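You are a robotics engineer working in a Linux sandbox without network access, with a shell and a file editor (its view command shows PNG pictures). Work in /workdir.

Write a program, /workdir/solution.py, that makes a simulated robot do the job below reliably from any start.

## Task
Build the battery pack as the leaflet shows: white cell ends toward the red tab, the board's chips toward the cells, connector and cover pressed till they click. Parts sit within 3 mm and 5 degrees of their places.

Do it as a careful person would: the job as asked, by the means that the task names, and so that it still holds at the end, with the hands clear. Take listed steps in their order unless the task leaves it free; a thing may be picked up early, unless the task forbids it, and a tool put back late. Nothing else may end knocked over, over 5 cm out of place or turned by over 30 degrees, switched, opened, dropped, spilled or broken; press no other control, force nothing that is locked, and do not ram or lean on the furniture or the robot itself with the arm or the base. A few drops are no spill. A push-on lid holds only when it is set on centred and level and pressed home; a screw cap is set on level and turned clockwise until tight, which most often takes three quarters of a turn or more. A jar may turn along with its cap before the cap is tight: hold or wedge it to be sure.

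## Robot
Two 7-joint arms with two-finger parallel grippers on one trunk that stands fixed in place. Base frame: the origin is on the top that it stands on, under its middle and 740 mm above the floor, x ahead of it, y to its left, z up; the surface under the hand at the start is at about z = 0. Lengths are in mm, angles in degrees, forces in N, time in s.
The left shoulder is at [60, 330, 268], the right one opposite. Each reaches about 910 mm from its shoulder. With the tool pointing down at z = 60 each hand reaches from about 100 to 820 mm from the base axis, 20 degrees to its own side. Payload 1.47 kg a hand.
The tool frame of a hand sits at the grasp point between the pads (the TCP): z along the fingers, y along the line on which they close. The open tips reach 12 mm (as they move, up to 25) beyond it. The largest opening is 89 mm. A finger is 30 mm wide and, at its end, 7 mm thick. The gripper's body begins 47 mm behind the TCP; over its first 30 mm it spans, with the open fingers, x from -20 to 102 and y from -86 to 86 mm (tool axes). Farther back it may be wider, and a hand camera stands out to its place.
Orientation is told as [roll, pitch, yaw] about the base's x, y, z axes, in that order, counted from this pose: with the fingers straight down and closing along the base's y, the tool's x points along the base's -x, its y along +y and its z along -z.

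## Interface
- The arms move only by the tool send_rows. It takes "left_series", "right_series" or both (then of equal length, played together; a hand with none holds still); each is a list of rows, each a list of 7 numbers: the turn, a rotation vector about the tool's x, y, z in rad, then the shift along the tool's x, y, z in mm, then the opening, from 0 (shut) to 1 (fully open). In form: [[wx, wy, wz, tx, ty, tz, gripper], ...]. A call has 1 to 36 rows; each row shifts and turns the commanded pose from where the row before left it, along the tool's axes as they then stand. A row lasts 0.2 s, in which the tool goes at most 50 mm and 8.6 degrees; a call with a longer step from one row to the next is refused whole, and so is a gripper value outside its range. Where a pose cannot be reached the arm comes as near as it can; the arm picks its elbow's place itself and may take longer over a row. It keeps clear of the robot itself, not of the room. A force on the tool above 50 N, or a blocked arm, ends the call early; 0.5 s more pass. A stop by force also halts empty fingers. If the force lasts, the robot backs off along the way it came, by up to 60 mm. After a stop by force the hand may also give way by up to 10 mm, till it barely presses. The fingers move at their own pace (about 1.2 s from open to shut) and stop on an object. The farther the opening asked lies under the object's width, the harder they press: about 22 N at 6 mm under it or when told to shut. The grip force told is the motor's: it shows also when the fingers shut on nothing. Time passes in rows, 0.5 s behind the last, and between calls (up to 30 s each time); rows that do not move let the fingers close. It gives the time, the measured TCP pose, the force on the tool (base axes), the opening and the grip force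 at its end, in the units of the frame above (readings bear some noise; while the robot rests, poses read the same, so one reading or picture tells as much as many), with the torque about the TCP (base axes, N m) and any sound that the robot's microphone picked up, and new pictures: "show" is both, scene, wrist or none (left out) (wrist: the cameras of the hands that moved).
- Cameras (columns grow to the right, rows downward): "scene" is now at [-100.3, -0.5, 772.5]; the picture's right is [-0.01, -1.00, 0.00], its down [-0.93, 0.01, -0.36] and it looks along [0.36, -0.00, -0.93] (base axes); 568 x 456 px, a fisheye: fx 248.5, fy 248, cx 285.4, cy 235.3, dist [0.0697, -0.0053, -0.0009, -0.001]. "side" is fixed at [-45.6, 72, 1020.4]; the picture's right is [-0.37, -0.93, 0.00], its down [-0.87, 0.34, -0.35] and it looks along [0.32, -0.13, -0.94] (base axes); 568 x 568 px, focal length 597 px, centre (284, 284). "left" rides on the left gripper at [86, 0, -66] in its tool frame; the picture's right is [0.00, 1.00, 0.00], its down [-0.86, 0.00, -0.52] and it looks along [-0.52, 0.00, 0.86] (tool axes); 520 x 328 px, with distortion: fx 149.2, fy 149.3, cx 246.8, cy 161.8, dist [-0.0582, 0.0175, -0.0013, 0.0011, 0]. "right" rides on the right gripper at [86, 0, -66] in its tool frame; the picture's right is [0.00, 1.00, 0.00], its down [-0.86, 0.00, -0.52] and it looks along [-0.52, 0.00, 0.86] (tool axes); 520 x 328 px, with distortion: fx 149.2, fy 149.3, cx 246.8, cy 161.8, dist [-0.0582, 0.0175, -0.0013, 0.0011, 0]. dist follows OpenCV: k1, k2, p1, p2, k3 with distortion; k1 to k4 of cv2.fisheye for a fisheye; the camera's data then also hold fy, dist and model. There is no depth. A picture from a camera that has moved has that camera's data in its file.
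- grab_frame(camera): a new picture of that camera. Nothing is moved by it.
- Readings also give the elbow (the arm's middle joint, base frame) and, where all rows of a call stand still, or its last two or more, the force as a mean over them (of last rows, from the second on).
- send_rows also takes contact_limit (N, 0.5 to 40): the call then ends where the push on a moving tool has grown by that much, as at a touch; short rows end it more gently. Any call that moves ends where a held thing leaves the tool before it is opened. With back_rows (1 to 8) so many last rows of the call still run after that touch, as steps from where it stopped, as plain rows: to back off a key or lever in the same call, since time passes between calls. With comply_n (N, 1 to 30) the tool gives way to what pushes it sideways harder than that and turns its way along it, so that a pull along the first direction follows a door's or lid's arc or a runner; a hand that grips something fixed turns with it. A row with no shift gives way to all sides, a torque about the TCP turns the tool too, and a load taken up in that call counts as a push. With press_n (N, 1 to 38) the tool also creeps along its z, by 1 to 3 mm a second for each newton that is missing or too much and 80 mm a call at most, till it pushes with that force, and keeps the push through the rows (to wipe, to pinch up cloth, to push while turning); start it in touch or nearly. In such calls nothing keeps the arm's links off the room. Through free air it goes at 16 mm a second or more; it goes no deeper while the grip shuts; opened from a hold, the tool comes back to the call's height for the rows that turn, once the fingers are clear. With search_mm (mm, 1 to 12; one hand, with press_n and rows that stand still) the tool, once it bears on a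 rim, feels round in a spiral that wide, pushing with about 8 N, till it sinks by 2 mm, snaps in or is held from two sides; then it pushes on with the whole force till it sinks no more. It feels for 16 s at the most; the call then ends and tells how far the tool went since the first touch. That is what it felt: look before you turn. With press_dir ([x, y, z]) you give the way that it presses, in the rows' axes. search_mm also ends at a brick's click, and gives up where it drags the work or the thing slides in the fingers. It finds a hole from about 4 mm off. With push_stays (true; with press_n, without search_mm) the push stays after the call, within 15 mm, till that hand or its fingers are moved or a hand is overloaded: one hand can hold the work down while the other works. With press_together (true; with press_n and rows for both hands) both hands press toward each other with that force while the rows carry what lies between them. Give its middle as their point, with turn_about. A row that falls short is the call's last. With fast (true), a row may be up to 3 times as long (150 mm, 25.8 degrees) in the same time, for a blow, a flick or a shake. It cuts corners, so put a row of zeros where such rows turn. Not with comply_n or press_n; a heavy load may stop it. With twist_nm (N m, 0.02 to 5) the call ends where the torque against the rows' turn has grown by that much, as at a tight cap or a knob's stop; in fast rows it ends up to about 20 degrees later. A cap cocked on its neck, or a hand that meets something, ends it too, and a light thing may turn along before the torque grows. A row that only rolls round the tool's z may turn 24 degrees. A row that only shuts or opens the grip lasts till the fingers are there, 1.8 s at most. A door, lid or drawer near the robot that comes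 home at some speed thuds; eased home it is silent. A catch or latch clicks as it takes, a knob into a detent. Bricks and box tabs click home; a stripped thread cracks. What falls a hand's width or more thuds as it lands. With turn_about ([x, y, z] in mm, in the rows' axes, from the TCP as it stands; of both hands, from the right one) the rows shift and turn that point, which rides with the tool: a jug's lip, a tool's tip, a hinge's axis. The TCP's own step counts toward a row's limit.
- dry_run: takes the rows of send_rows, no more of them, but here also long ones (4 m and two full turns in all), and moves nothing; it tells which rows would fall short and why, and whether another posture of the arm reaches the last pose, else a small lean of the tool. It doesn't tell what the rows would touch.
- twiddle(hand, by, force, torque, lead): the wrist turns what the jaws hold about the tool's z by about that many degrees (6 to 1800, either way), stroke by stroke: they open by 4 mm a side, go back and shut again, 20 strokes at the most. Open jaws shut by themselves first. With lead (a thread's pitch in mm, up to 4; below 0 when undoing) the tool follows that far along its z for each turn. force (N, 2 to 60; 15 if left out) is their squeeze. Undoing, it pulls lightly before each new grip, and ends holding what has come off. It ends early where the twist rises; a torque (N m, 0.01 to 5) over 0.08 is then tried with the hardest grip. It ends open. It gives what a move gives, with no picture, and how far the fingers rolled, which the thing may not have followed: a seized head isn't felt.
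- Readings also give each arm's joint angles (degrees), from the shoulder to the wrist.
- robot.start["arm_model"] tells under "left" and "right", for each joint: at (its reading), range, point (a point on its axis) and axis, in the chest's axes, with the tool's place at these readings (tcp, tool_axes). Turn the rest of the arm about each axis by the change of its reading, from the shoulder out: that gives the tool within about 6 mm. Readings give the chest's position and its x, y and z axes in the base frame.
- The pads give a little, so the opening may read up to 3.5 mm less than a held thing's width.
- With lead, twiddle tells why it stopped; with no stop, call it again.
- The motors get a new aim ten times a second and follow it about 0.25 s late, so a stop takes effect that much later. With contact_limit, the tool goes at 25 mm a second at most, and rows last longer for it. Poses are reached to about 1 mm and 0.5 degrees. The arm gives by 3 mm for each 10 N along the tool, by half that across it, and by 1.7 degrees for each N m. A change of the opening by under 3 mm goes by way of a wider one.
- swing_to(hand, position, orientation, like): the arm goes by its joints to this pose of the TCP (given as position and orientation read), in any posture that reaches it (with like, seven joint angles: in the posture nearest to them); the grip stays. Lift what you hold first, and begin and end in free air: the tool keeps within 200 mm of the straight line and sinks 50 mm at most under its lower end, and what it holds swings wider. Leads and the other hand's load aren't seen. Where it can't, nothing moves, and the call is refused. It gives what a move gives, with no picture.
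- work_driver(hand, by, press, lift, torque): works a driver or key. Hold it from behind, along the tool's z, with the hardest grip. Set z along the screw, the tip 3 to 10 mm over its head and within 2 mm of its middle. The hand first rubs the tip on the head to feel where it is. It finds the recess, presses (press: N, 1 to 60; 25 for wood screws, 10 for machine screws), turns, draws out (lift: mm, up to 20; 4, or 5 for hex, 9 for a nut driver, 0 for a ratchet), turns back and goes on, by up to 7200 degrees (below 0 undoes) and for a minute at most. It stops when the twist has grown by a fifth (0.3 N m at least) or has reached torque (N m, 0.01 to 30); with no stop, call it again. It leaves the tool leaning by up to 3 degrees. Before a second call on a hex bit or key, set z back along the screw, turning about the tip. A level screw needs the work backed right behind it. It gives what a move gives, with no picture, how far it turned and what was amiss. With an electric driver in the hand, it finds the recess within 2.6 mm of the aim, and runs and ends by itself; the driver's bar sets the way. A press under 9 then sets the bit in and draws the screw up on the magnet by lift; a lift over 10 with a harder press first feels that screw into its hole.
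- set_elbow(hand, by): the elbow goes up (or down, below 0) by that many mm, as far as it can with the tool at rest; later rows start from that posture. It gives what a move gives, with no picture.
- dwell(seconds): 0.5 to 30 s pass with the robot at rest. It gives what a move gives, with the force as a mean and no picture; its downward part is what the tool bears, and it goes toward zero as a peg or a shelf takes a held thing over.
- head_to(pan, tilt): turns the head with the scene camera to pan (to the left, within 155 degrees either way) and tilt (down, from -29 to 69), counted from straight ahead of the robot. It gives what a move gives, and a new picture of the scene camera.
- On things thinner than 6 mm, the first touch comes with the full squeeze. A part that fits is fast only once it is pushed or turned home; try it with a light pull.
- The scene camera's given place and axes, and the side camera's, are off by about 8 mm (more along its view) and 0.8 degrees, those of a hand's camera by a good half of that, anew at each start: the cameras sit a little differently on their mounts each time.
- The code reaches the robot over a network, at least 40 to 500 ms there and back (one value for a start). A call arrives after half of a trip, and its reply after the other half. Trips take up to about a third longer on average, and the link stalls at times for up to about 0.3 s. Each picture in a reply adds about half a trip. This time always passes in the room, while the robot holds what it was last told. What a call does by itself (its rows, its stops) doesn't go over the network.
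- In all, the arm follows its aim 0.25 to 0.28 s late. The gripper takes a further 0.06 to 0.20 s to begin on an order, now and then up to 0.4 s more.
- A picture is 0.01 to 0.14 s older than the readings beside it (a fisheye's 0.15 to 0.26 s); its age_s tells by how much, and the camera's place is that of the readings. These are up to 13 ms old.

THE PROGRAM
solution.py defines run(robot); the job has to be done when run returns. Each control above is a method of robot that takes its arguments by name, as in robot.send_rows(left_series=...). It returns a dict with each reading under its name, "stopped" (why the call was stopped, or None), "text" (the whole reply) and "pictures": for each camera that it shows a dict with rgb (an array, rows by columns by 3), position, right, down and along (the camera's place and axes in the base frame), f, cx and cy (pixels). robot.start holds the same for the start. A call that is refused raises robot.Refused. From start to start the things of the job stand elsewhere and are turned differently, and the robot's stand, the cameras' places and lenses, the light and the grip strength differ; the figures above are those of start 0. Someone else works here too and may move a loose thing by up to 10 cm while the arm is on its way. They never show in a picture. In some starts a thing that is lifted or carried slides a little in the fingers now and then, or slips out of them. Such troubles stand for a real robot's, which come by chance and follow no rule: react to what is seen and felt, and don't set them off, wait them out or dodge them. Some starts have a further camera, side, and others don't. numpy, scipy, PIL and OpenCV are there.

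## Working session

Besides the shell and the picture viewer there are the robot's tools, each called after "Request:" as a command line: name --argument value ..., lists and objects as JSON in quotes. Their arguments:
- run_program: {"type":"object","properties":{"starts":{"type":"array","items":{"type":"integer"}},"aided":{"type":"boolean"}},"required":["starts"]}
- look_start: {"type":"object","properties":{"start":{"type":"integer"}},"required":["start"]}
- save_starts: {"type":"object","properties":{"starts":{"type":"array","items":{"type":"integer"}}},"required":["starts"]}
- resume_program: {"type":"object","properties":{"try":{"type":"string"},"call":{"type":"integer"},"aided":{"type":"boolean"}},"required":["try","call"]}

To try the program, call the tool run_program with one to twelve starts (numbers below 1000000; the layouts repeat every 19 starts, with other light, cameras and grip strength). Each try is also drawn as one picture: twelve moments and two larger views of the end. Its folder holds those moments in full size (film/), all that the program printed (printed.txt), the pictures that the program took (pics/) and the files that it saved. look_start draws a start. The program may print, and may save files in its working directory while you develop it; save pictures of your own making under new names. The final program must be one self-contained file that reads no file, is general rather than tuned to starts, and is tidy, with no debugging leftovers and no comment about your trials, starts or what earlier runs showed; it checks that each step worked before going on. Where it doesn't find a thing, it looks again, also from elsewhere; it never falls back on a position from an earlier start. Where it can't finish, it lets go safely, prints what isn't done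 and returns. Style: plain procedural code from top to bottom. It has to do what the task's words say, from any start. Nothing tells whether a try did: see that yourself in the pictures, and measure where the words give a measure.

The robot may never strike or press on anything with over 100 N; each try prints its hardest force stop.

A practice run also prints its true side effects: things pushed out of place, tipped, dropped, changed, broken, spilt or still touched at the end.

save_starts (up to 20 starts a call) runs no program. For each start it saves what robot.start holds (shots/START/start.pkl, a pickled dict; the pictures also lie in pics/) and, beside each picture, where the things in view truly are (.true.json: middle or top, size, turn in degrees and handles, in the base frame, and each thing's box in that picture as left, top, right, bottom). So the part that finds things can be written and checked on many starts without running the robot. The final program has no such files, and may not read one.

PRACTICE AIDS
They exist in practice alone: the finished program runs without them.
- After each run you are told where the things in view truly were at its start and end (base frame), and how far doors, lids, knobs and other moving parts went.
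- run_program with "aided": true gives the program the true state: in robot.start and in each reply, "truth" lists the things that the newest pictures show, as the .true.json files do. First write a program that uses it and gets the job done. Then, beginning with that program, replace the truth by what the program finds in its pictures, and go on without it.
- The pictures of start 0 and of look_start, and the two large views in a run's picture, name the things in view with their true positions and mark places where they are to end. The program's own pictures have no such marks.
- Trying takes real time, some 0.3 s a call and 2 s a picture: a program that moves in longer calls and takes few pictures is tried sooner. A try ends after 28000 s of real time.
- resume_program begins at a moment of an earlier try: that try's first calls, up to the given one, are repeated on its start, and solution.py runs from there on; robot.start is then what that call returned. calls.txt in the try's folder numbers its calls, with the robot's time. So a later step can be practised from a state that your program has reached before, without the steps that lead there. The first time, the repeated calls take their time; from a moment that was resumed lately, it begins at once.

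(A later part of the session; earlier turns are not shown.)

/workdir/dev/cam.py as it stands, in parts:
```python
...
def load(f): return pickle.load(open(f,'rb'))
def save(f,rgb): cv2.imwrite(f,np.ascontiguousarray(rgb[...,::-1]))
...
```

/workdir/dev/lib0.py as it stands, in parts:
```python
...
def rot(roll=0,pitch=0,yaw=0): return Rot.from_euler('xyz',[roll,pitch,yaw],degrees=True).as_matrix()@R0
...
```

View /workdir/tmp/a.png

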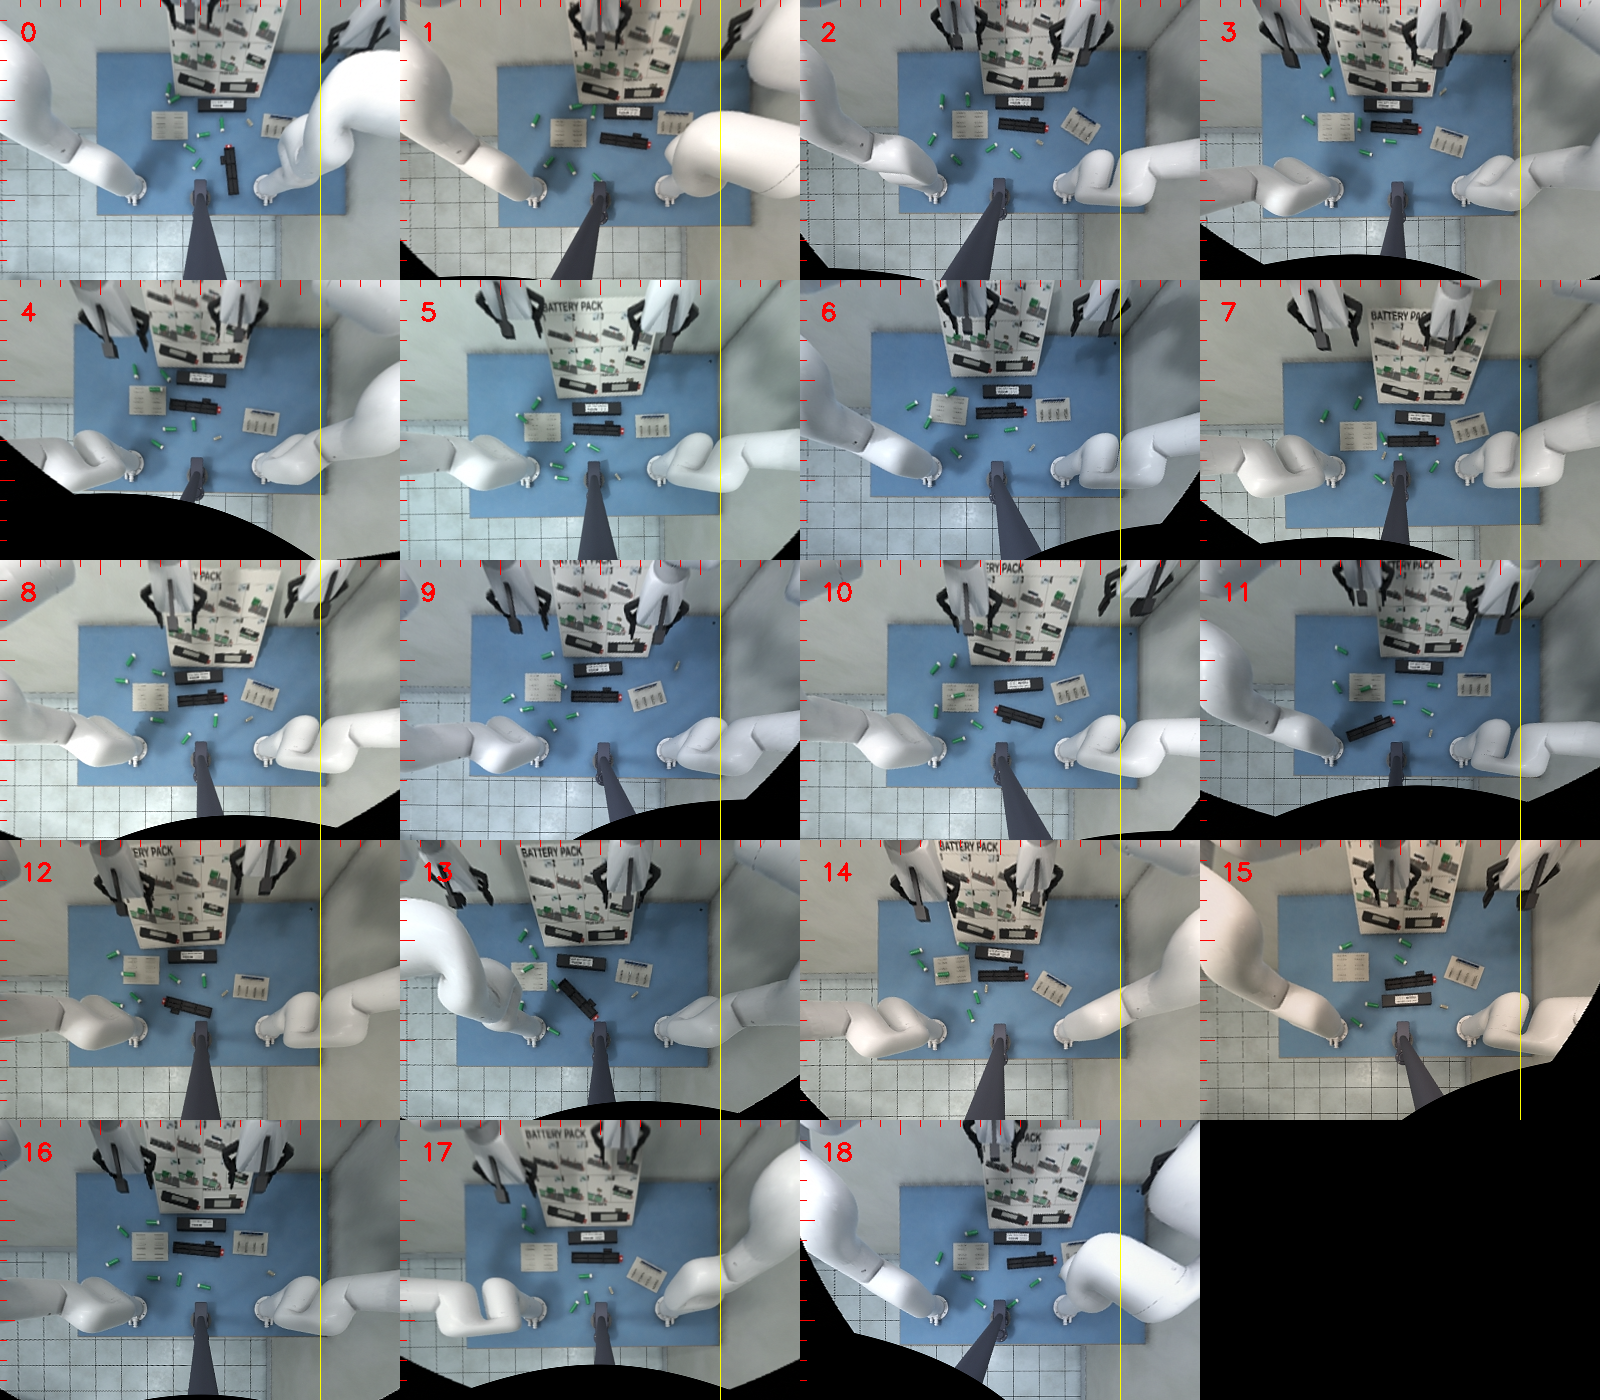

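```bash
cd /workdir/dev; python3 - <<'E'
from cam import *
def big(n,g=0.8):
    p=load(f'../runs/005_start9/{n}.pkl')['pic']
    return cv2.resize((255*(p['rgb']/255.)**g).astype(np.uint8),None,fx=1.7,fy=1.7,interpolation=cv2.INTER_CUBIC)
def grid(ns): 
    ims=[big(n) for n in ns]; return np.vstack([np.hstack(ims[k:k+2]) for k in range(0,len(ims),2)])
save('../tmp/a.png',grid(['H0','H1','H2','H3','H4','H6']))
save('../tmp/b.png',grid(['C1','C2','V0','V1','G30','G0']))
E
```

```text
(no output)
```

View /workdir/tmp/a.png

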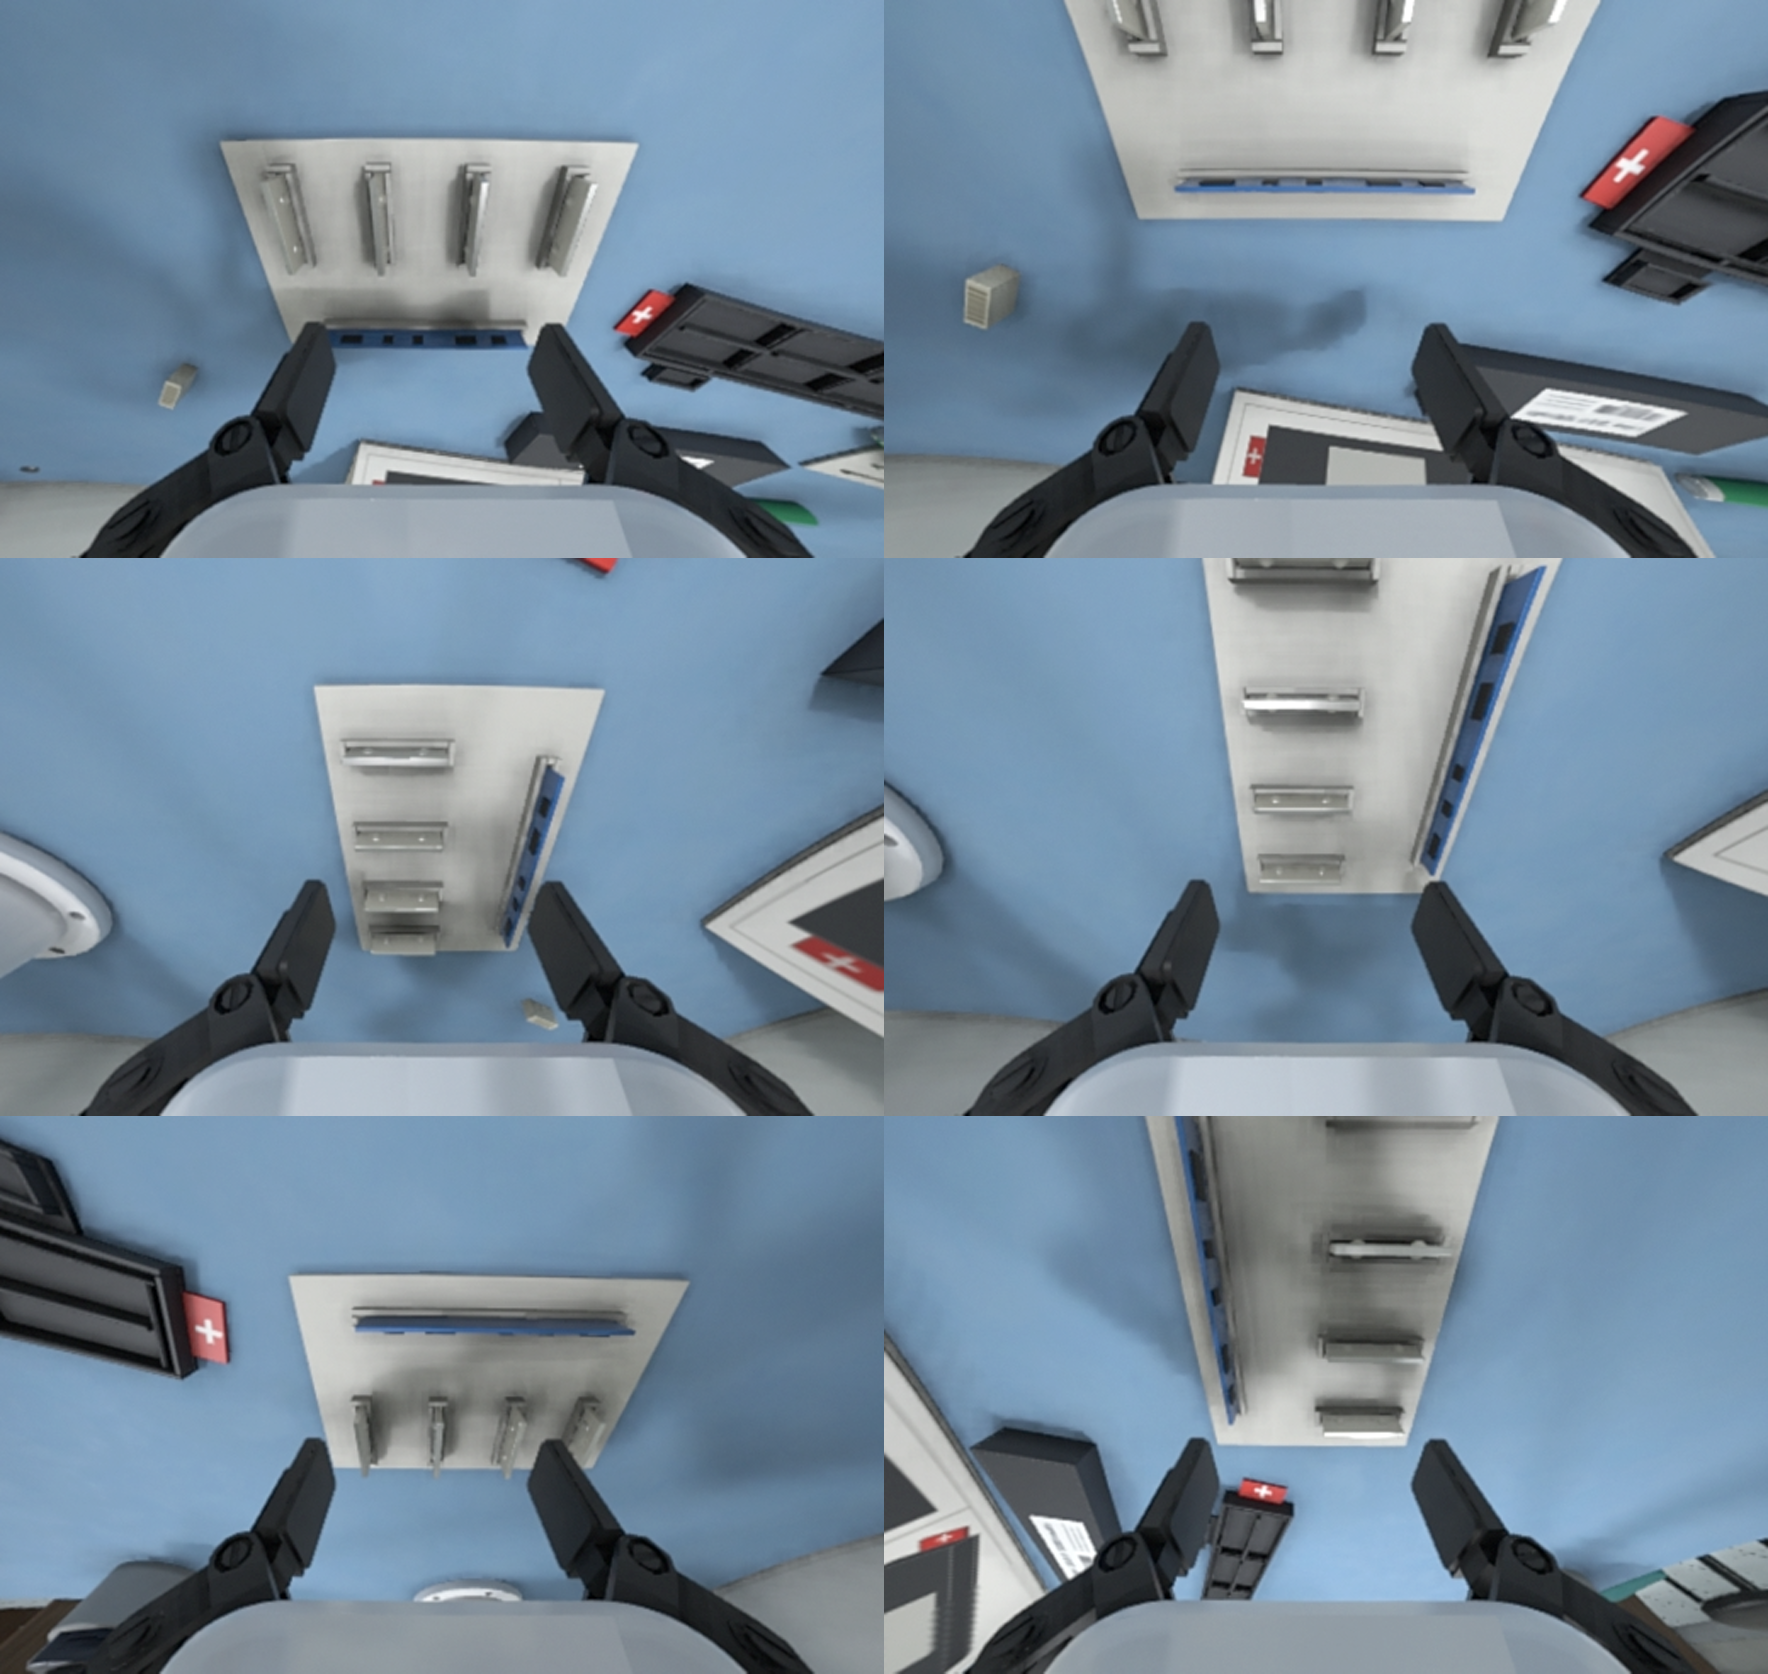

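View /workdir/tmp/b.png

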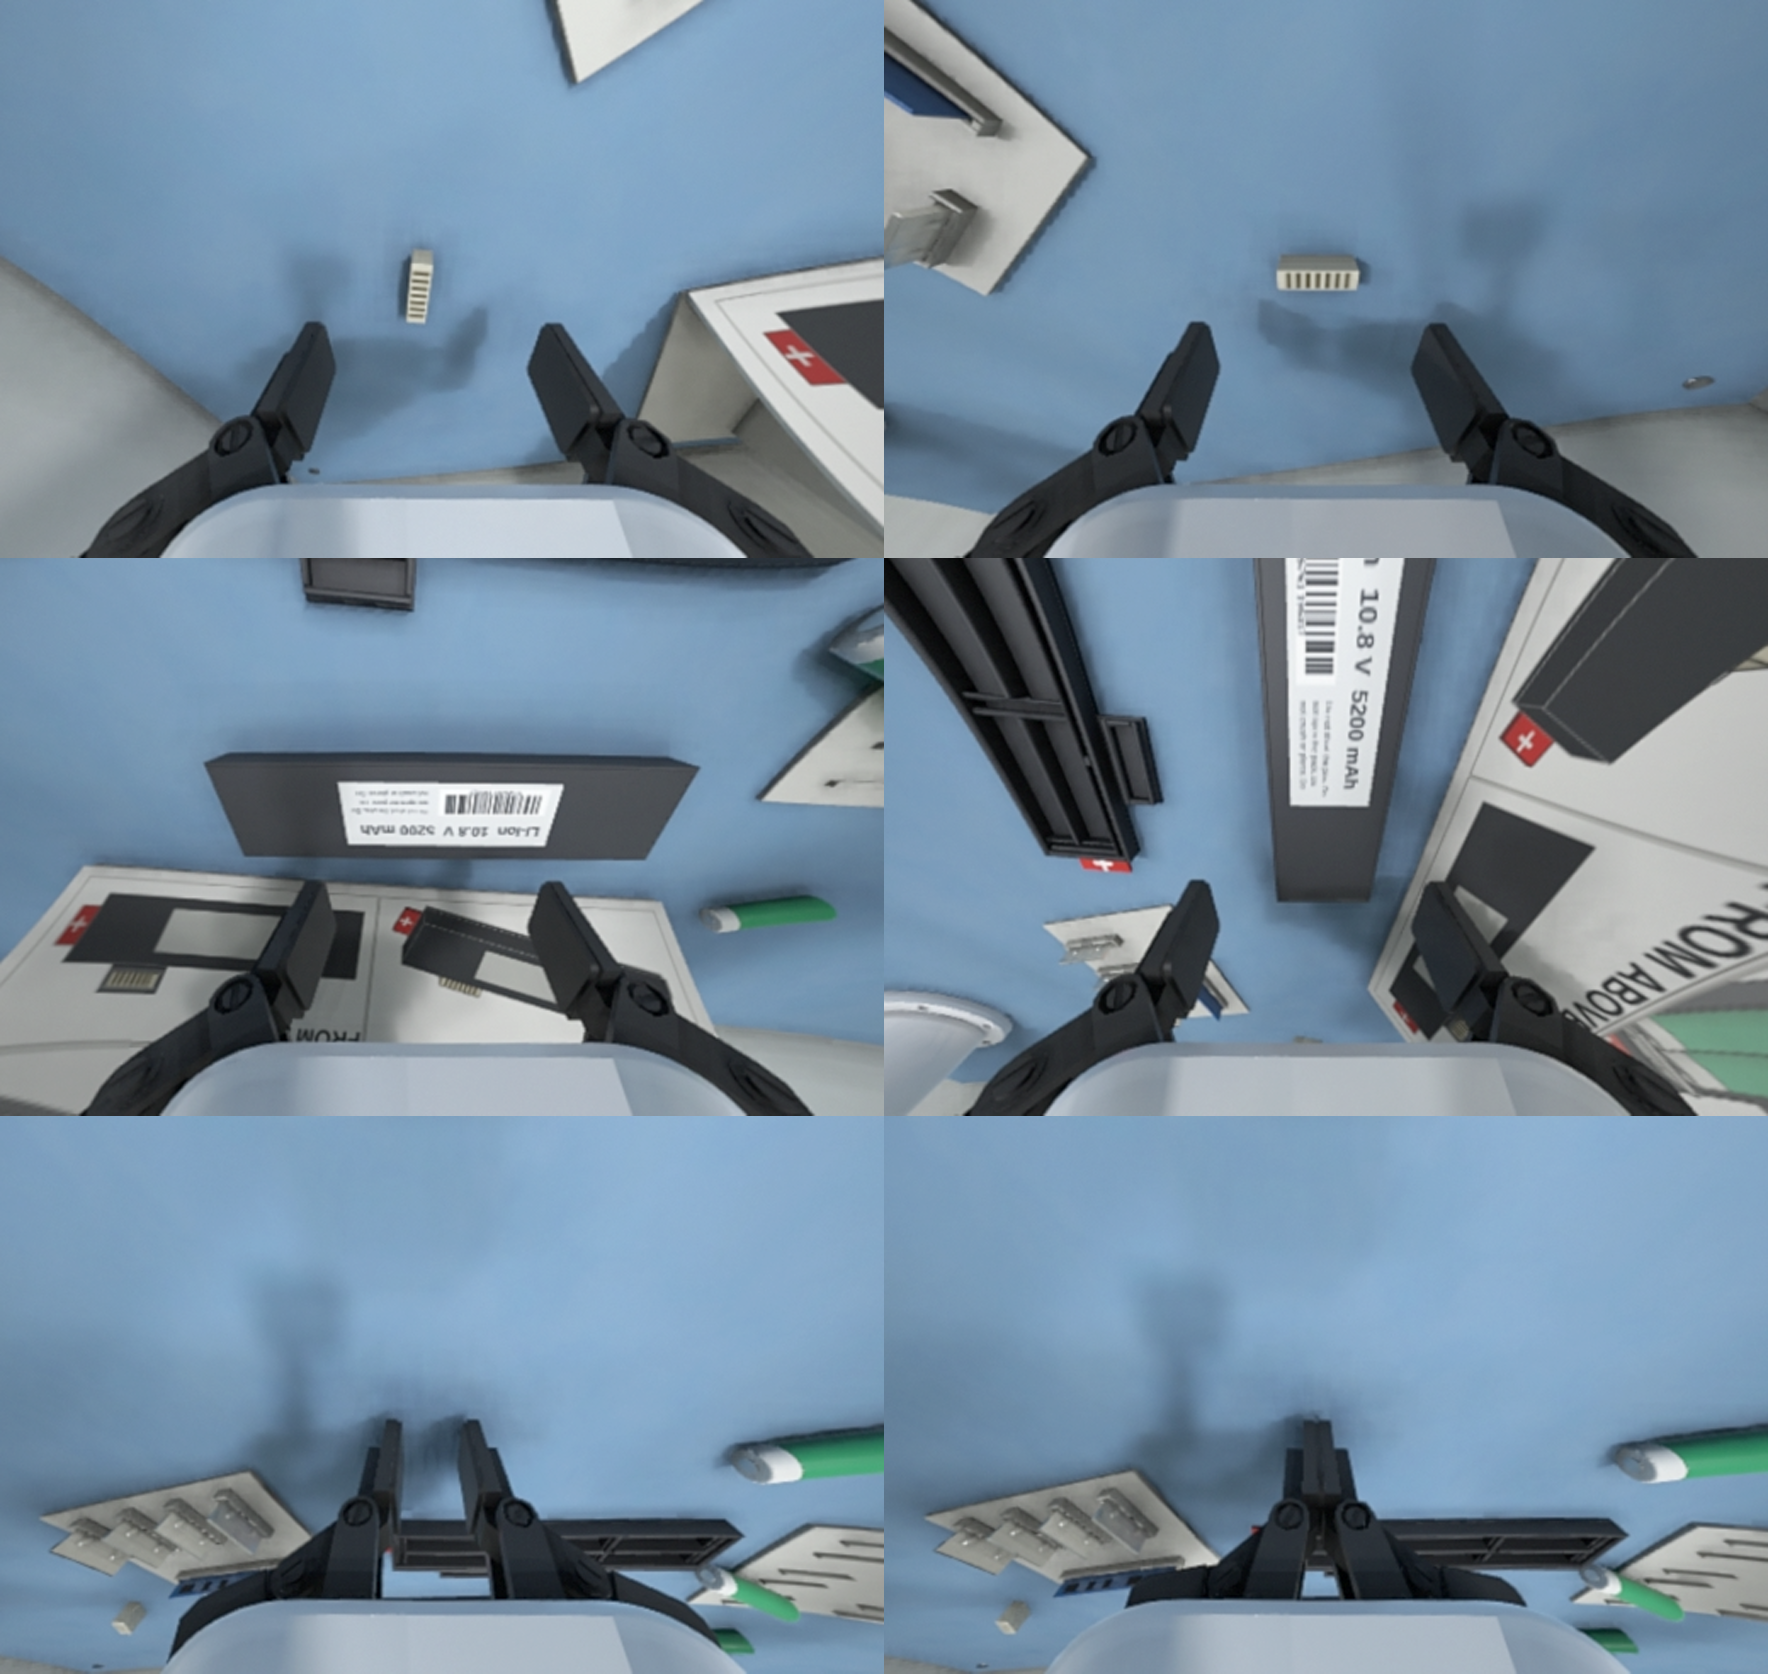

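```bash
cd /workdir/dev; python3 - <<'E'
from cam import *
np.set_printoptions(linewidth=200)
p=load('../runs/003_start9/S1.pkl')['pic']; im=p['rgb']
print(im[30:48,260].T); print(im[118:135,300].T)
p7=load('../runs/003_start9/S7.pkl')['pic']; print(p7['rgb'][195,350:395].T)
a=cv2.resize(im[100:220,400:520],None,fx=7,fy=7,interpolation=cv2.INTER_NEAREST)
p=load('../runs/005_start9/H3.pkl')['pic']
b=cv2.resize(p['rgb'][55:175,190:310],None,fx=7,fy=7,interpolation=cv2.INTER_NEAREST)
save('../tmp/a.png',np.hstack([a,b]))
for i in range(0,19):
    d=load(f'../shots/{i}/start.pkl')
    print(i,[(c,p['f'],p['cx'],p['cy'],list(p.get('dist',[]))[:2],p['rgb'].shape[:2]) for c,p in d['pictures'].items() if c in('right','scene')])
ims=[load(f'../shots/{i}/start.pkl')['pictures']['right']['rgb'] for i in range(12)]
save('../tmp/b.png',np.vstack([np.hstack(ims[k:k+3]) for k in range(0,12,3)]))
E
```

```text
[[ 92  92  70  83  91  90  67  41  33  21  13  18  34  43  46  48  52  58]
 [119 114  83  89  94  93  69  43  35  23  15  20  36  43  47  50  54  59]
 [149 138  99  98 100  98  74  48  38  25  16  21  38  47  50  52  56  63]]
[[ 36  54  56  26  11  10  20  45  60  66  65  68  82  86  82  83  88]
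 [ 40  57  58  28  12  12  21  48  64  71  73  82 103 112 111 113 118]
 [ 42  61  63  32  14  13  23  51  68  76  82  97 126 139 140 143 149]]
[[ 92  92  86  62  39  30  28  26  34  37  26  23  25  28  30  33  36  39  41  43  44  46  49  50  53  59  67  75  83  88  80  69  62  65  79  95 105 109 110 110 112 112 111 111 112]
 [125 123 113  84  57  46  42  42  55  63  59  62  69  78  89 100 109 118 125 132 137 141 146 150 154 159 165 170 176 181 176 170 164 159 156 151 148 148 148 148 151 152 150 151 152]
 [156 152 140 107  74  58  52  51  62  66  57  54  57  62  68  73  77  81  85  88  91  94  96  98 102 107 115 120 127 132 126 118 114 120 139 160 174 181 183 184 187 187 186 187 187]]
0 [('scene', 248.5, 285.4, 235.3, [np.float64(0.0697), np.float64(-0.0053)], (456, 568)), ('right', 149.2, 246.8, 161.8, [np.float64(-0.0582), np.float64(0.0175)], (328, 520))]
1 [('scene', 248.5, 285.4, 235.3, [np.float64(0.0697), np.float64(-0.0053)], (456, 568)), ('right', 149.2, 246.8, 161.8, [np.float64(-0.0582), np.float64(0.0175)], (328, 520))]
2 [('scene', 248.5, 285.4, 235.3, [np.float64(0.0697), np.float64(-0.0053)], (456, 568)), ('right', 149.2, 246.8, 161.8, [np.float64(-0.0582), np.float64(0.0175)], (328, 520))]
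3 [('scene', 248.5, 285.4, 235.3, [np.float64(0.0697), np.float64(-0.0053)], (456, 568)), ('right', 149.2, 246.8, 161.8, [np.float64(-0.0582), np.float64(0.0175)], (328, 520))]
4 [('scene', 248.5, 285.4, 235.3, [np.float64(0.0697), np.float64(-0.0053)], (456, 568)), ('right', 149.2, 246.8, 161.8, [np.float64(-0.0582), np.float64(0.0175)], (328, 520))]
5 [('scene', 248.5, 285.4, 235.3, [np.float64(0.0697), np.float64(-0.0053)], (456, 568)), ('right', 149.2, 246.8, 161.8, [np.float64(-0.0582), np.float64(0.0175)], (328, 520))]
6 [('scene', 248.5, 285.4, 235.3, [np.float64(0.0697), np.float64(-0.0053)], (456, 568)), ('right', 149.2, 246.8, 161.8, [np.float64(-0.0582), np.float64(0.0175)], (328, 520))]
7 [('scene', 248.5, 285.4, 235.3, [np.float64(0.0697), np.float64(-0.0053)], (456, 568)), ('right', 149.2, 246.8, 161.8, [np.float64(-0.0582), np.float64(0.0175)], (328, 520))]
8 [('scene', 248.5, 285.4, 235.3, [np.float64(0.0697), np.float64(-0.0053)], (456, 568)), ('right', 149.2, 246.8, 161.8, [np.float64(-0.0582), np.float64(0.0175)], (328, 520))]
9 [('scene', 248.5, 285.4, 235.3, [np.float64(0.0697), np.float64(-0.0053)], (456, 568)), ('right', 149.2, 246.8, 161.8, [np.float64(-0.0582), np.float64(0.0175)], (328, 520))]
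10 [('scene', 248.5, 285.4, 235.3, [np.float64(0.0697), np.float64(-0.0053)], (456, 568)), ('right', 149.2, 246.8, 161.8, [np.float64(-0.0582), np.float64(0.0175)], (328, 520))]
11 [('scene', 248.5, 285.4, 235.3, [np.float64(0.0697), np.float64(-0.0053)], (456, 568)), ('right', 149.2, 246.8, 161.8, [np.float64(-0.0582), np.float64(0.0175)], (328, 520))]
12 [('scene', 248.5, 285.4, 235.3, [np.float64(0.0697), np.float64(-0.0053)], (456, 568)), ('right', 149.2, 246.8, 161.8, [np.float64(-0.0582), np.float64(0.0175)], (328, 520))]
13 [('scene', 248.5, 285.4, 235.3, [np.float64(0.0697), np.float64(-0.0053)], (456, 568)), ('right', 149.2, 246.8, 161.8, [np.float64(-0.0582), np.float64(0.0175)], (328, 520))]
14 [('scene', 248.5, 285.4, 235.3, [np.float64(0.0697), np.float64(-0.0053)], (456, 568)), ('right', 149.2, 246.8, 161.8, [np.float64(-0.0582), np.float64(0.0175)], (328, 520))]
15 [('scene', 248.5, 285.4, 235.3, [np.float64(0.0697), np.float64(-0.0053)], (456, 568)), ('right', 149.2, 246.8, 161.8, [np.float64(-0.0582), np.float64(0.0175)], (328, 520))]
16 [('scene', 248.5, 285.4, 235.3, [np.float64(0.0697), np.float64(-0.0053)], (456, 568)), ('right', 149.2, 246.8, 161.8, [np.float64(-0.0582), np.float64(0.0175)], (328, 520))]
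17 [('scene', 248.5, 285.4, 235.3, [np.float64(0.0697), np.float64(-0.0053)], (456, 568)), ('right', 149.2, 246.8, 161.8, [np.float64(-0.0582), np.float64(0.0175)], (328, 520))]
18 [('scene', 248.5, 285.4, 235.3, [np.float64(0.0697), np.float64(-0.0053)], (456, 568)), ('right', 149.2, 246.8, 161.8, [np.float64(-0.0582), np.float64(0.0175)], (328, 520))]
```

View /workdir/tmp/a.png

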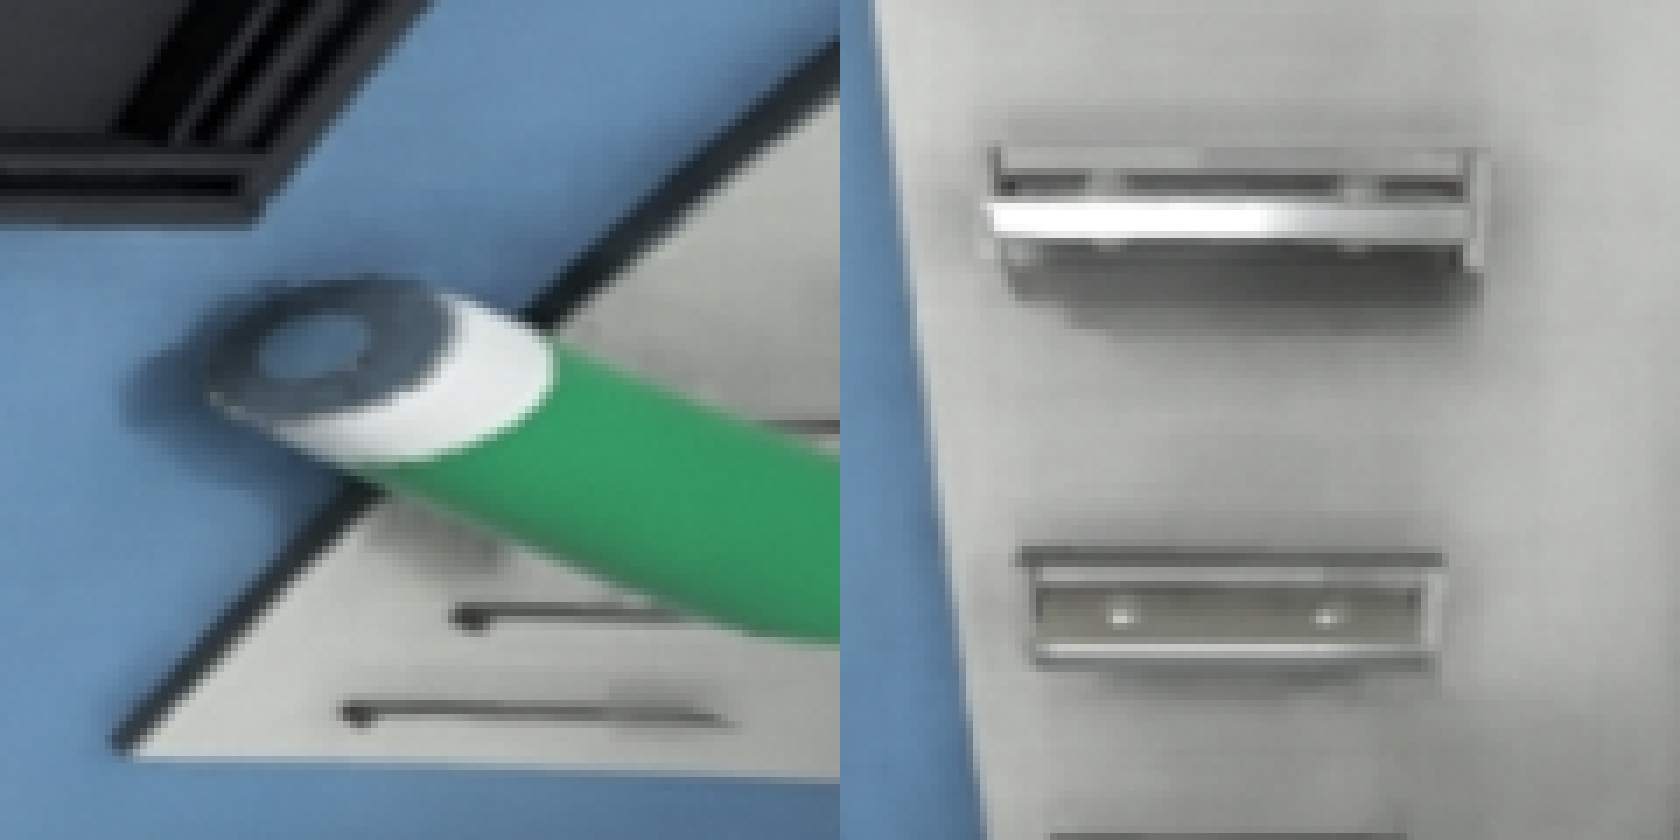

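View /workdir/tmp/b.png

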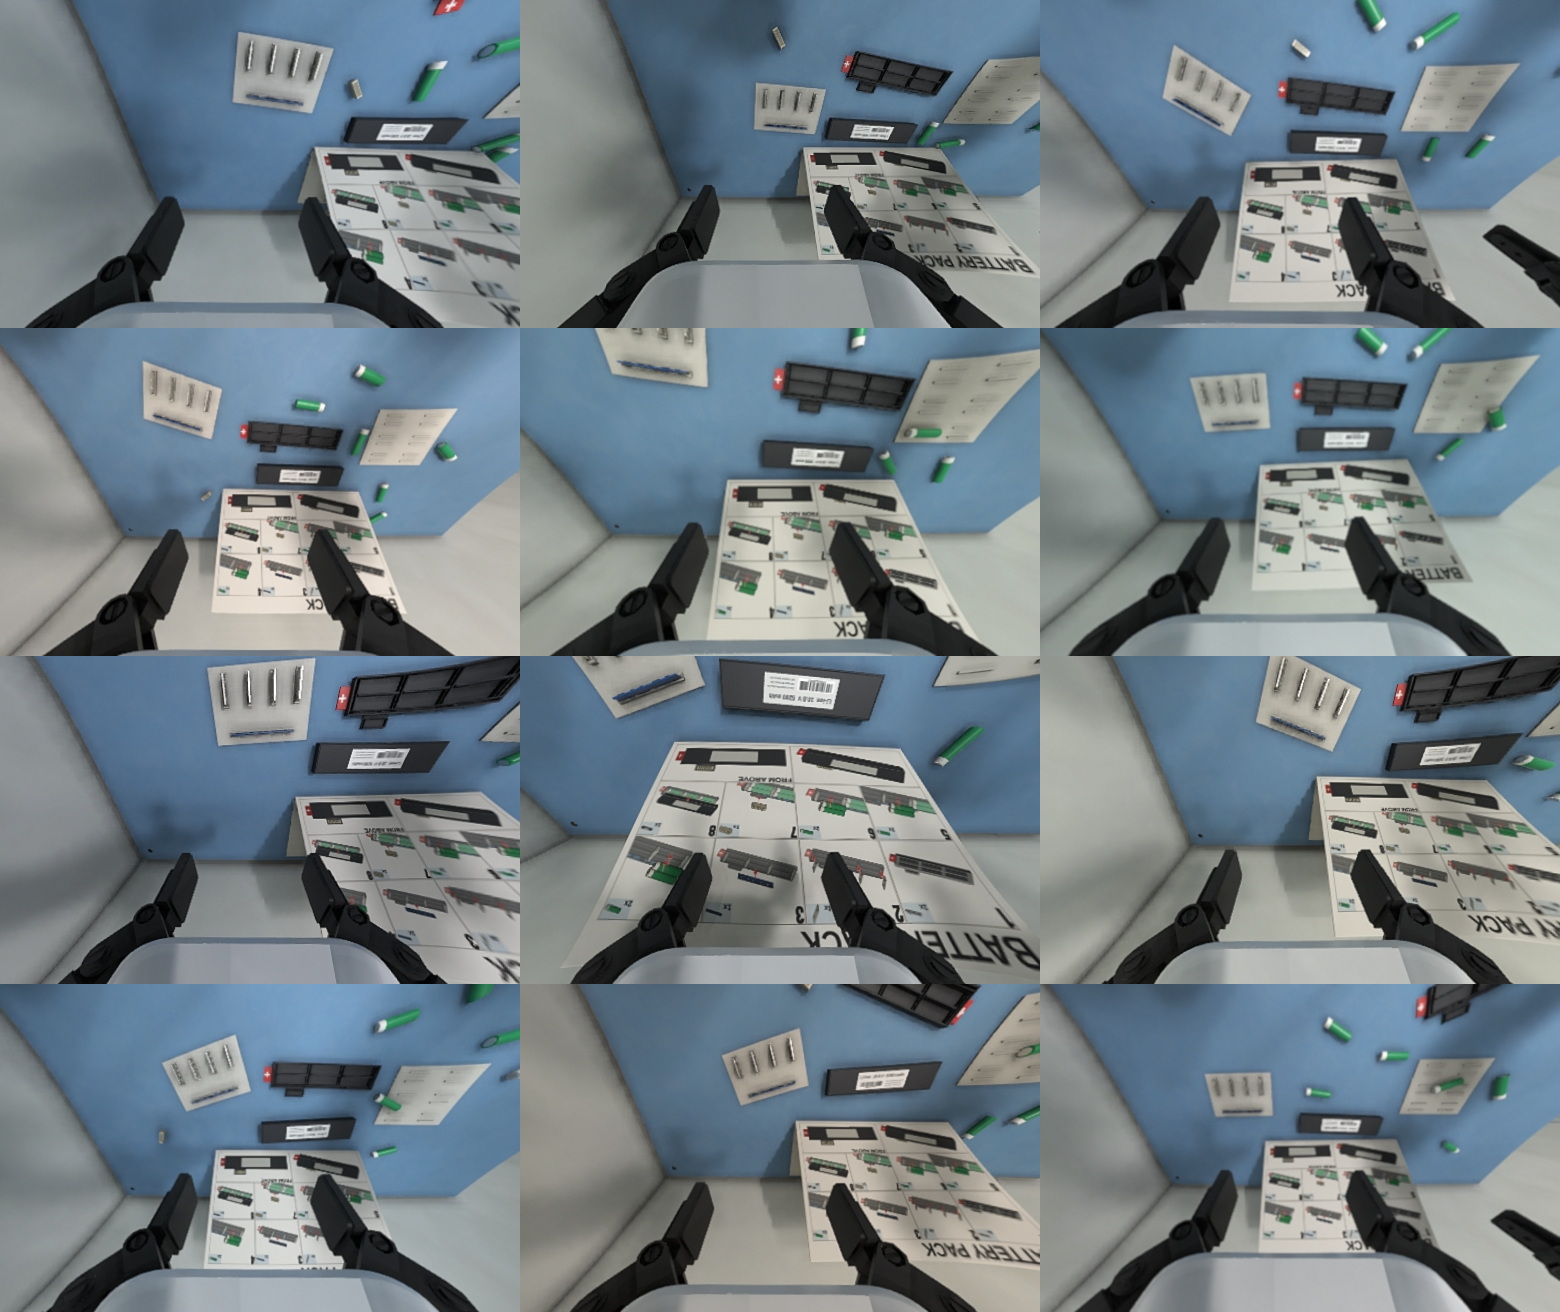

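```bash
cd /workdir/dev; python3 - <<'E'
from cam import *
from lib0 import *
np.set_printoptions(linewidth=200,precision=2,suppress=True)
for i in range(0,19):
    d=load(f'../shots/{i}/start.pkl'); s=''
    for h in ('left','right'):
        p=d['pictures'][h]; R=rot(*d[h+'_orientation']); t=np.array(d[h+'_position'])
        s+=f"{R.T@(p['position']-t)} {R.T@p['along']} {p['f']} {p['cx']} | "
    print(i,s, d['pictures']['scene']['position'])
E
```

```text
0 [ 87.49   0.15 -65.75] [-0.52 -0.    0.86] 149.2 246.8 | [ 87.4  -0.4 -66.8] [-0.52  0.    0.86] 149.2 246.8 |  [-100.3   -0.5  772.5]
1 [ 86.   -0.5 -65.7] [-0.52  0.    0.86] 149.2 246.8 | [ 85.6  -0.1 -66.6] [-0.52  0.    0.86] 149.2 246.8 |  [-99.4 -18.  775. ]
2 [ 86.4   0.6 -65.8] [-0.52 -0.    0.86] 149.2 246.8 | [ 86.68   0.5  -66.85] [-0.52 -0.    0.86] 149.2 246.8 |  [-104.8  -22.8  772.4]
3 [ 86.4   0.9 -65.7] [-0.52 -0.    0.86] 149.2 246.8 | [ 86.5   0.7 -66.8] [-0.52 -0.    0.86] 149.2 246.8 |  [-83.5 -10.3 788. ]
4 [ 85.2  -0.4 -65.5] [-0.52  0.    0.86] 149.2 246.8 | [ 85.4   0.2 -66.7] [-0.52  0.    0.86] 149.2 246.8 |  [-74.4 -23.5 803.6]
5 [ 86.   -0.5 -65.7] [-0.52 -0.    0.86] 149.2 246.8 | [ 85.9  -0.5 -66.6] [-0.52 -0.    0.86] 149.2 246.8 |  [-103.2   18.4  772.4]
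6 [ 85.5    0.55 -65.8 ] [-0.52 -0.    0.86] 149.2 246.8 | [ 85.8  -0.1 -66.9] [-0.52  0.    0.86] 149.2 246.8 |  [-100.8   29.   777.3]
7 [ 86.5  -0.7 -66. ] [-0.52  0.    0.86] 149.2 246.8 | [ 86.2  -0.4 -66.7] [-0.52  0.    0.86] 149.2 246.8 |  [-86.2 -13.6 785.7]
8 [ 86.8   0.5 -65.9] [-0.52  0.    0.86] 149.2 246.8 | [ 86.9   0.6 -66.8] [-0.52  0.    0.86] 149.2 246.8 |  [-83.2   8.3 788. ]
9 [ 86.6   0.6 -65.8] [-0.52  0.    0.86] 149.2 246.8 | [ 86.6   0.6 -66.7] [-0.52  0.    0.86] 149.2 246.8 |  [-90.2  26.2 785.1]
10 [ 87.3  -0.4 -65.5] [-0.52  0.    0.86] 149.2 246.8 | [ 87.1  -0.3 -66.7] [-0.52  0.    0.86] 149.2 246.8 |  [-104.4   21.8  772.4]
11 [ 85.7  -0.1 -65.6] [-0.52 -0.    0.86] 149.2 246.8 | [ 85.98   0.4  -66.85] [-0.52 -0.    0.86] 149.2 246.8 |  [-71.8   5.  803.1]
12 [ 85.5   0.8 -64.1] [-0.52 -0.    0.86] 149.2 246.8 | [ 87.    0.5 -66.8] [-0.52 -0.    0.86] 149.2 246.8 |  [-100.3   -1.5  772.4]
13 [ 86.49  -0.7  -65.65] [-0.52 -0.    0.86] 149.2 246.8 | [ 86.1  -0.4 -66.9] [-0.52 -0.    0.86] 149.2 246.8 |  [-85.6   8.6 785.5]
14 [ 86.3   0.9 -65.7] [-0.52 -0.    0.86] 149.2 246.8 | [ 86.4   0.7 -66.9] [-0.52 -0.    0.86] 149.2 246.8 |  [-103.1  -18.   772.5]
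15 [ 86.2    0.95 -65.9 ] [-0.52 -0.    0.86] 149.2 246.8 | [ 86.18   0.48 -66.45] [-0.52  0.    0.86] 149.2 246.8 |  [-98.9  35.9 781.6]
16 [ 87.2   0.5 -65.6] [-0.52 -0.    0.86] 149.2 246.8 | [ 87.3   0.  -67. ] [-0.52 -0.    0.86] 149.2 246.8 |  [-89.6   0.  781.1]
17 [ 87.29  -0.65 -65.45] [-0.52  0.    0.86] 149.2 246.8 | [ 87.    -0.75 -66.6 ] [-0.52 -0.    0.86] 149.2 246.8 |  [-78.   -0.6 793.8]
18 [ 85.8  -0.8 -65.5] [-0.52  0.    0.86] 149.2 246.8 | [ 85.9  -0.1 -66.9] [-0.52  0.    0.86] 149.2 246.8 |  [-98.6 -39.2 783.4]
```

```bash
cd /workdir/dev; python3 - <<'E'
from cam import *
from lib0 import *
np.set_printoptions(linewidth=200,precision=2,suppress=True)
import glob
for f in sorted(glob.glob('../runs/003_start9/[SL]*.pkl'))+sorted(glob.glob('../runs/005_start9/[HCV]*.pkl')):
    d=load(f); p=d['pic']; r=d['read']; h='right'
    R=rot(*r[h+'_orientation']); t=np.array(r[h+'_position'])
    print(f[-7:],t,r[h+'_orientation'],R.T@(p['position']-t), 100*R.T@p['along'], 100*R.T@p['right'])
E
```

```text
/L0.pkl [ 635.4 -164.2  255.1] [0.1, -49.9, -0.2] [ 86.4    0.44 -66.74] [-51.81   0.04  85.52] [  0.   100.    -0.04]
/L1.pkl [635.5 -59.  256.3] [0.0, -49.9, -0.2] [ 86.59   0.83 -66.97] [-51.81   0.16  85.53] [ -0.01 100.    -0.2 ]
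/L2.pkl [635.   44.7 256.4] [0.1, -50.0, -0.2] [ 86.45   0.24 -66.62] [-51.65   0.02  85.62] [ -0.06 100.    -0.06]
/L3.pkl [635.3 149.6 256.3] [0.1, -49.9, -0.2] [ 86.21   0.44 -66.51] [-51.81   0.04  85.52] [ -0.03 100.    -0.05]
/L4.pkl [597.  149.6 178.5] [0.1, -49.9, -0.2] [ 86.25   0.54 -66.87] [-51.79   0.03  85.54] [ -0.   100.    -0.04]
/L5.pkl [596.7  45.9 180.5] [0.1, -49.9, -0.1] [ 86.19   0.63 -66.65] [-51.79  -0.13  85.54] [ -0.13 100.     0.07]
/L6.pkl [596.8 -59.  180.1] [0.2, -50.0, -0.2] [ 86.7    0.56 -66.93] [-51.64  -0.1   85.63] [ -0.01 100.     0.12]
/L7.pkl [ 597.1 -163.3  179.4] [0.3, -50.0, -0.2] [ 86.28   0.38 -66.89] [-51.64  -0.22  85.64] [  0.03 100.     0.29]
/L8.pkl [ 536.2 -109.7   91.3] [-0.2, -25.1, 0.1] [ 86.56   1.05 -66.5 ] [-51.7    0.19  85.6 ] [  0.04 100.    -0.2 ]
/L9.pkl [535.7  93.8  92.3] [-0.1, -25.1, 0.1] [ 86.29   0.57 -66.37] [-51.73   0.    85.59] [ -0.02 100.    -0.02]
/S0.pkl [399.9 -29.1  45.3] [-0.1, -0.1, 0.1] [ 86.98   0.14 -65.85] [-51.8   -0.05  85.54] [ -0.01 100.     0.06]
/S1.pkl [401.3  31.3  44. ] [-0.3, -0.1, 0.1] [ 86.78   0.3  -66.45] [-51.8    0.24  85.54] [ -0.03 100.    -0.28]
/S2.pkl [400.6 101.6  44.9] [-0.2, -0.1, 0.2] [ 86.68   0.37 -66.55] [-51.81   0.06  85.53] [ -0.11 100.    -0.13]
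/S3.pkl [369.9 -30.1  45.7] [0.1, -0.3, 0.1] [ 86.25   0.87 -66.55] [-51.54  -0.29  85.69] [ -0.04 100.     0.31]
/S4.pkl [ 335.7 -109.3   40.1] [0.1, 0.0, -90.0] [ 87.    -0.28 -66.1 ] [-51.82   0.12  85.52] [  0.33 100.     0.05]
/S5.pkl [337.1  -0.6  39.7] [0.0, 0.0, -89.9] [ 87.1   -0.05 -66.8 ] [-51.73  -0.04  85.57] [ -0.03 100.     0.02]
/S6.pkl [335.1  30.8  39. ] [-0.1, -0.1, 90.3] [ 86.08   0.44 -66.55] [-51.78   0.03  85.54] [ -0.09 100.    -0.07]
/S7.pkl [336.2 140.5  40.6] [0.0, -0.2, 90.3] [ 86.17   0.25 -66.7 ] [-51.67  -0.09  85.61] [ -0.07 100.     0.07]
/S8.pkl [329.8 122.9  39.6] [0.1, 0.2, 99.5] [ 85.7    0.73 -66.6 ] [-51.76  -0.02  85.57] [  0.04 100.01   0.05]
/C0.pkl [ 454.  -311.4   75.6] [-1.9, -0.3, 6.5] [ 86.89   0.69 -66.62] [-51.7   -0.04  85.6 ] [ -0.08 100.01  -0.01]
/C1.pkl [ 490.1 -358.9   51.8] [-0.7, 0.1, -15.6] [ 86.81   0.31 -67.06] [-51.79  -0.01  85.55] [ -0.1  100.    -0.05]
/C2.pkl [ 470.  -384.9   44.4] [-0.2, 0.0, -111.0] [ 86.72  -0.64 -66.7 ] [-51.71   0.15  85.6 ] [  0.2  100.    -0.05]
/H0.pkl [ 348.8 -210.4   49.5] [-0.1, 0.0, 16.8] [ 86.07   0.59 -66.4 ] [-52.04   0.05  85.4 ] [-0.01 99.99 -0.07]
/H1.pkl [ 429.2 -190.6   48.9] [0.0, 0.2, 16.8] [ 86.49   0.76 -66.7 ] [-52.06  -0.03  85.38] [  0.04 100.     0.07]
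/H2.pkl [ 319.7 -219.5   49.6] [0.2, -0.2, -73.0] [ 86.88   0.2  -66.9 ] [-51.68  -0.    85.61] [  0.16 100.01   0.09]
/H3.pkl [ 329.2 -279.    49.9] [0.2, 0.0, -72.9] [ 87.3   0.1 -66.7] [-51.93  -0.08  85.46] [  0.02 100.     0.1 ]
/H4.pkl [ 309.2 -200.    50.1] [0.1, 0.0, -163.1] [ 86.47  -0.68 -66.7 ] [-51.66   0.11  85.62] [  0.25 100.     0.  ]
/H5.pkl [ 237.5 -253.8   48.9] [1.3, -0.4, -163.4] [ 86.36  -0.26 -66.73] [-51.77  -0.03  85.55] [-0.05 99.99  0.01]
/H6.pkl [ 311.1 -160.    50.7] [-0.1, 0.2, 106.8] [ 86.26   0.37 -66.6 ] [-51.79  -0.05  85.54] [ 0.14 99.99  0.15]
/V0.pkl [480.5  20.8  70.1] [-0.3, -0.1, 4.2] [ 86.62   0.91 -66.56] [-51.81   0.06  85.53] [-0.22 99.99 -0.2 ]
/V1.pkl [456.9 -60.3  60.9] [0.1, -0.2, -86.1] [ 86.99  -0.15 -66.7 ] [-51.7    0.07  85.6 ] [  0.12 100.    -0.01]
```

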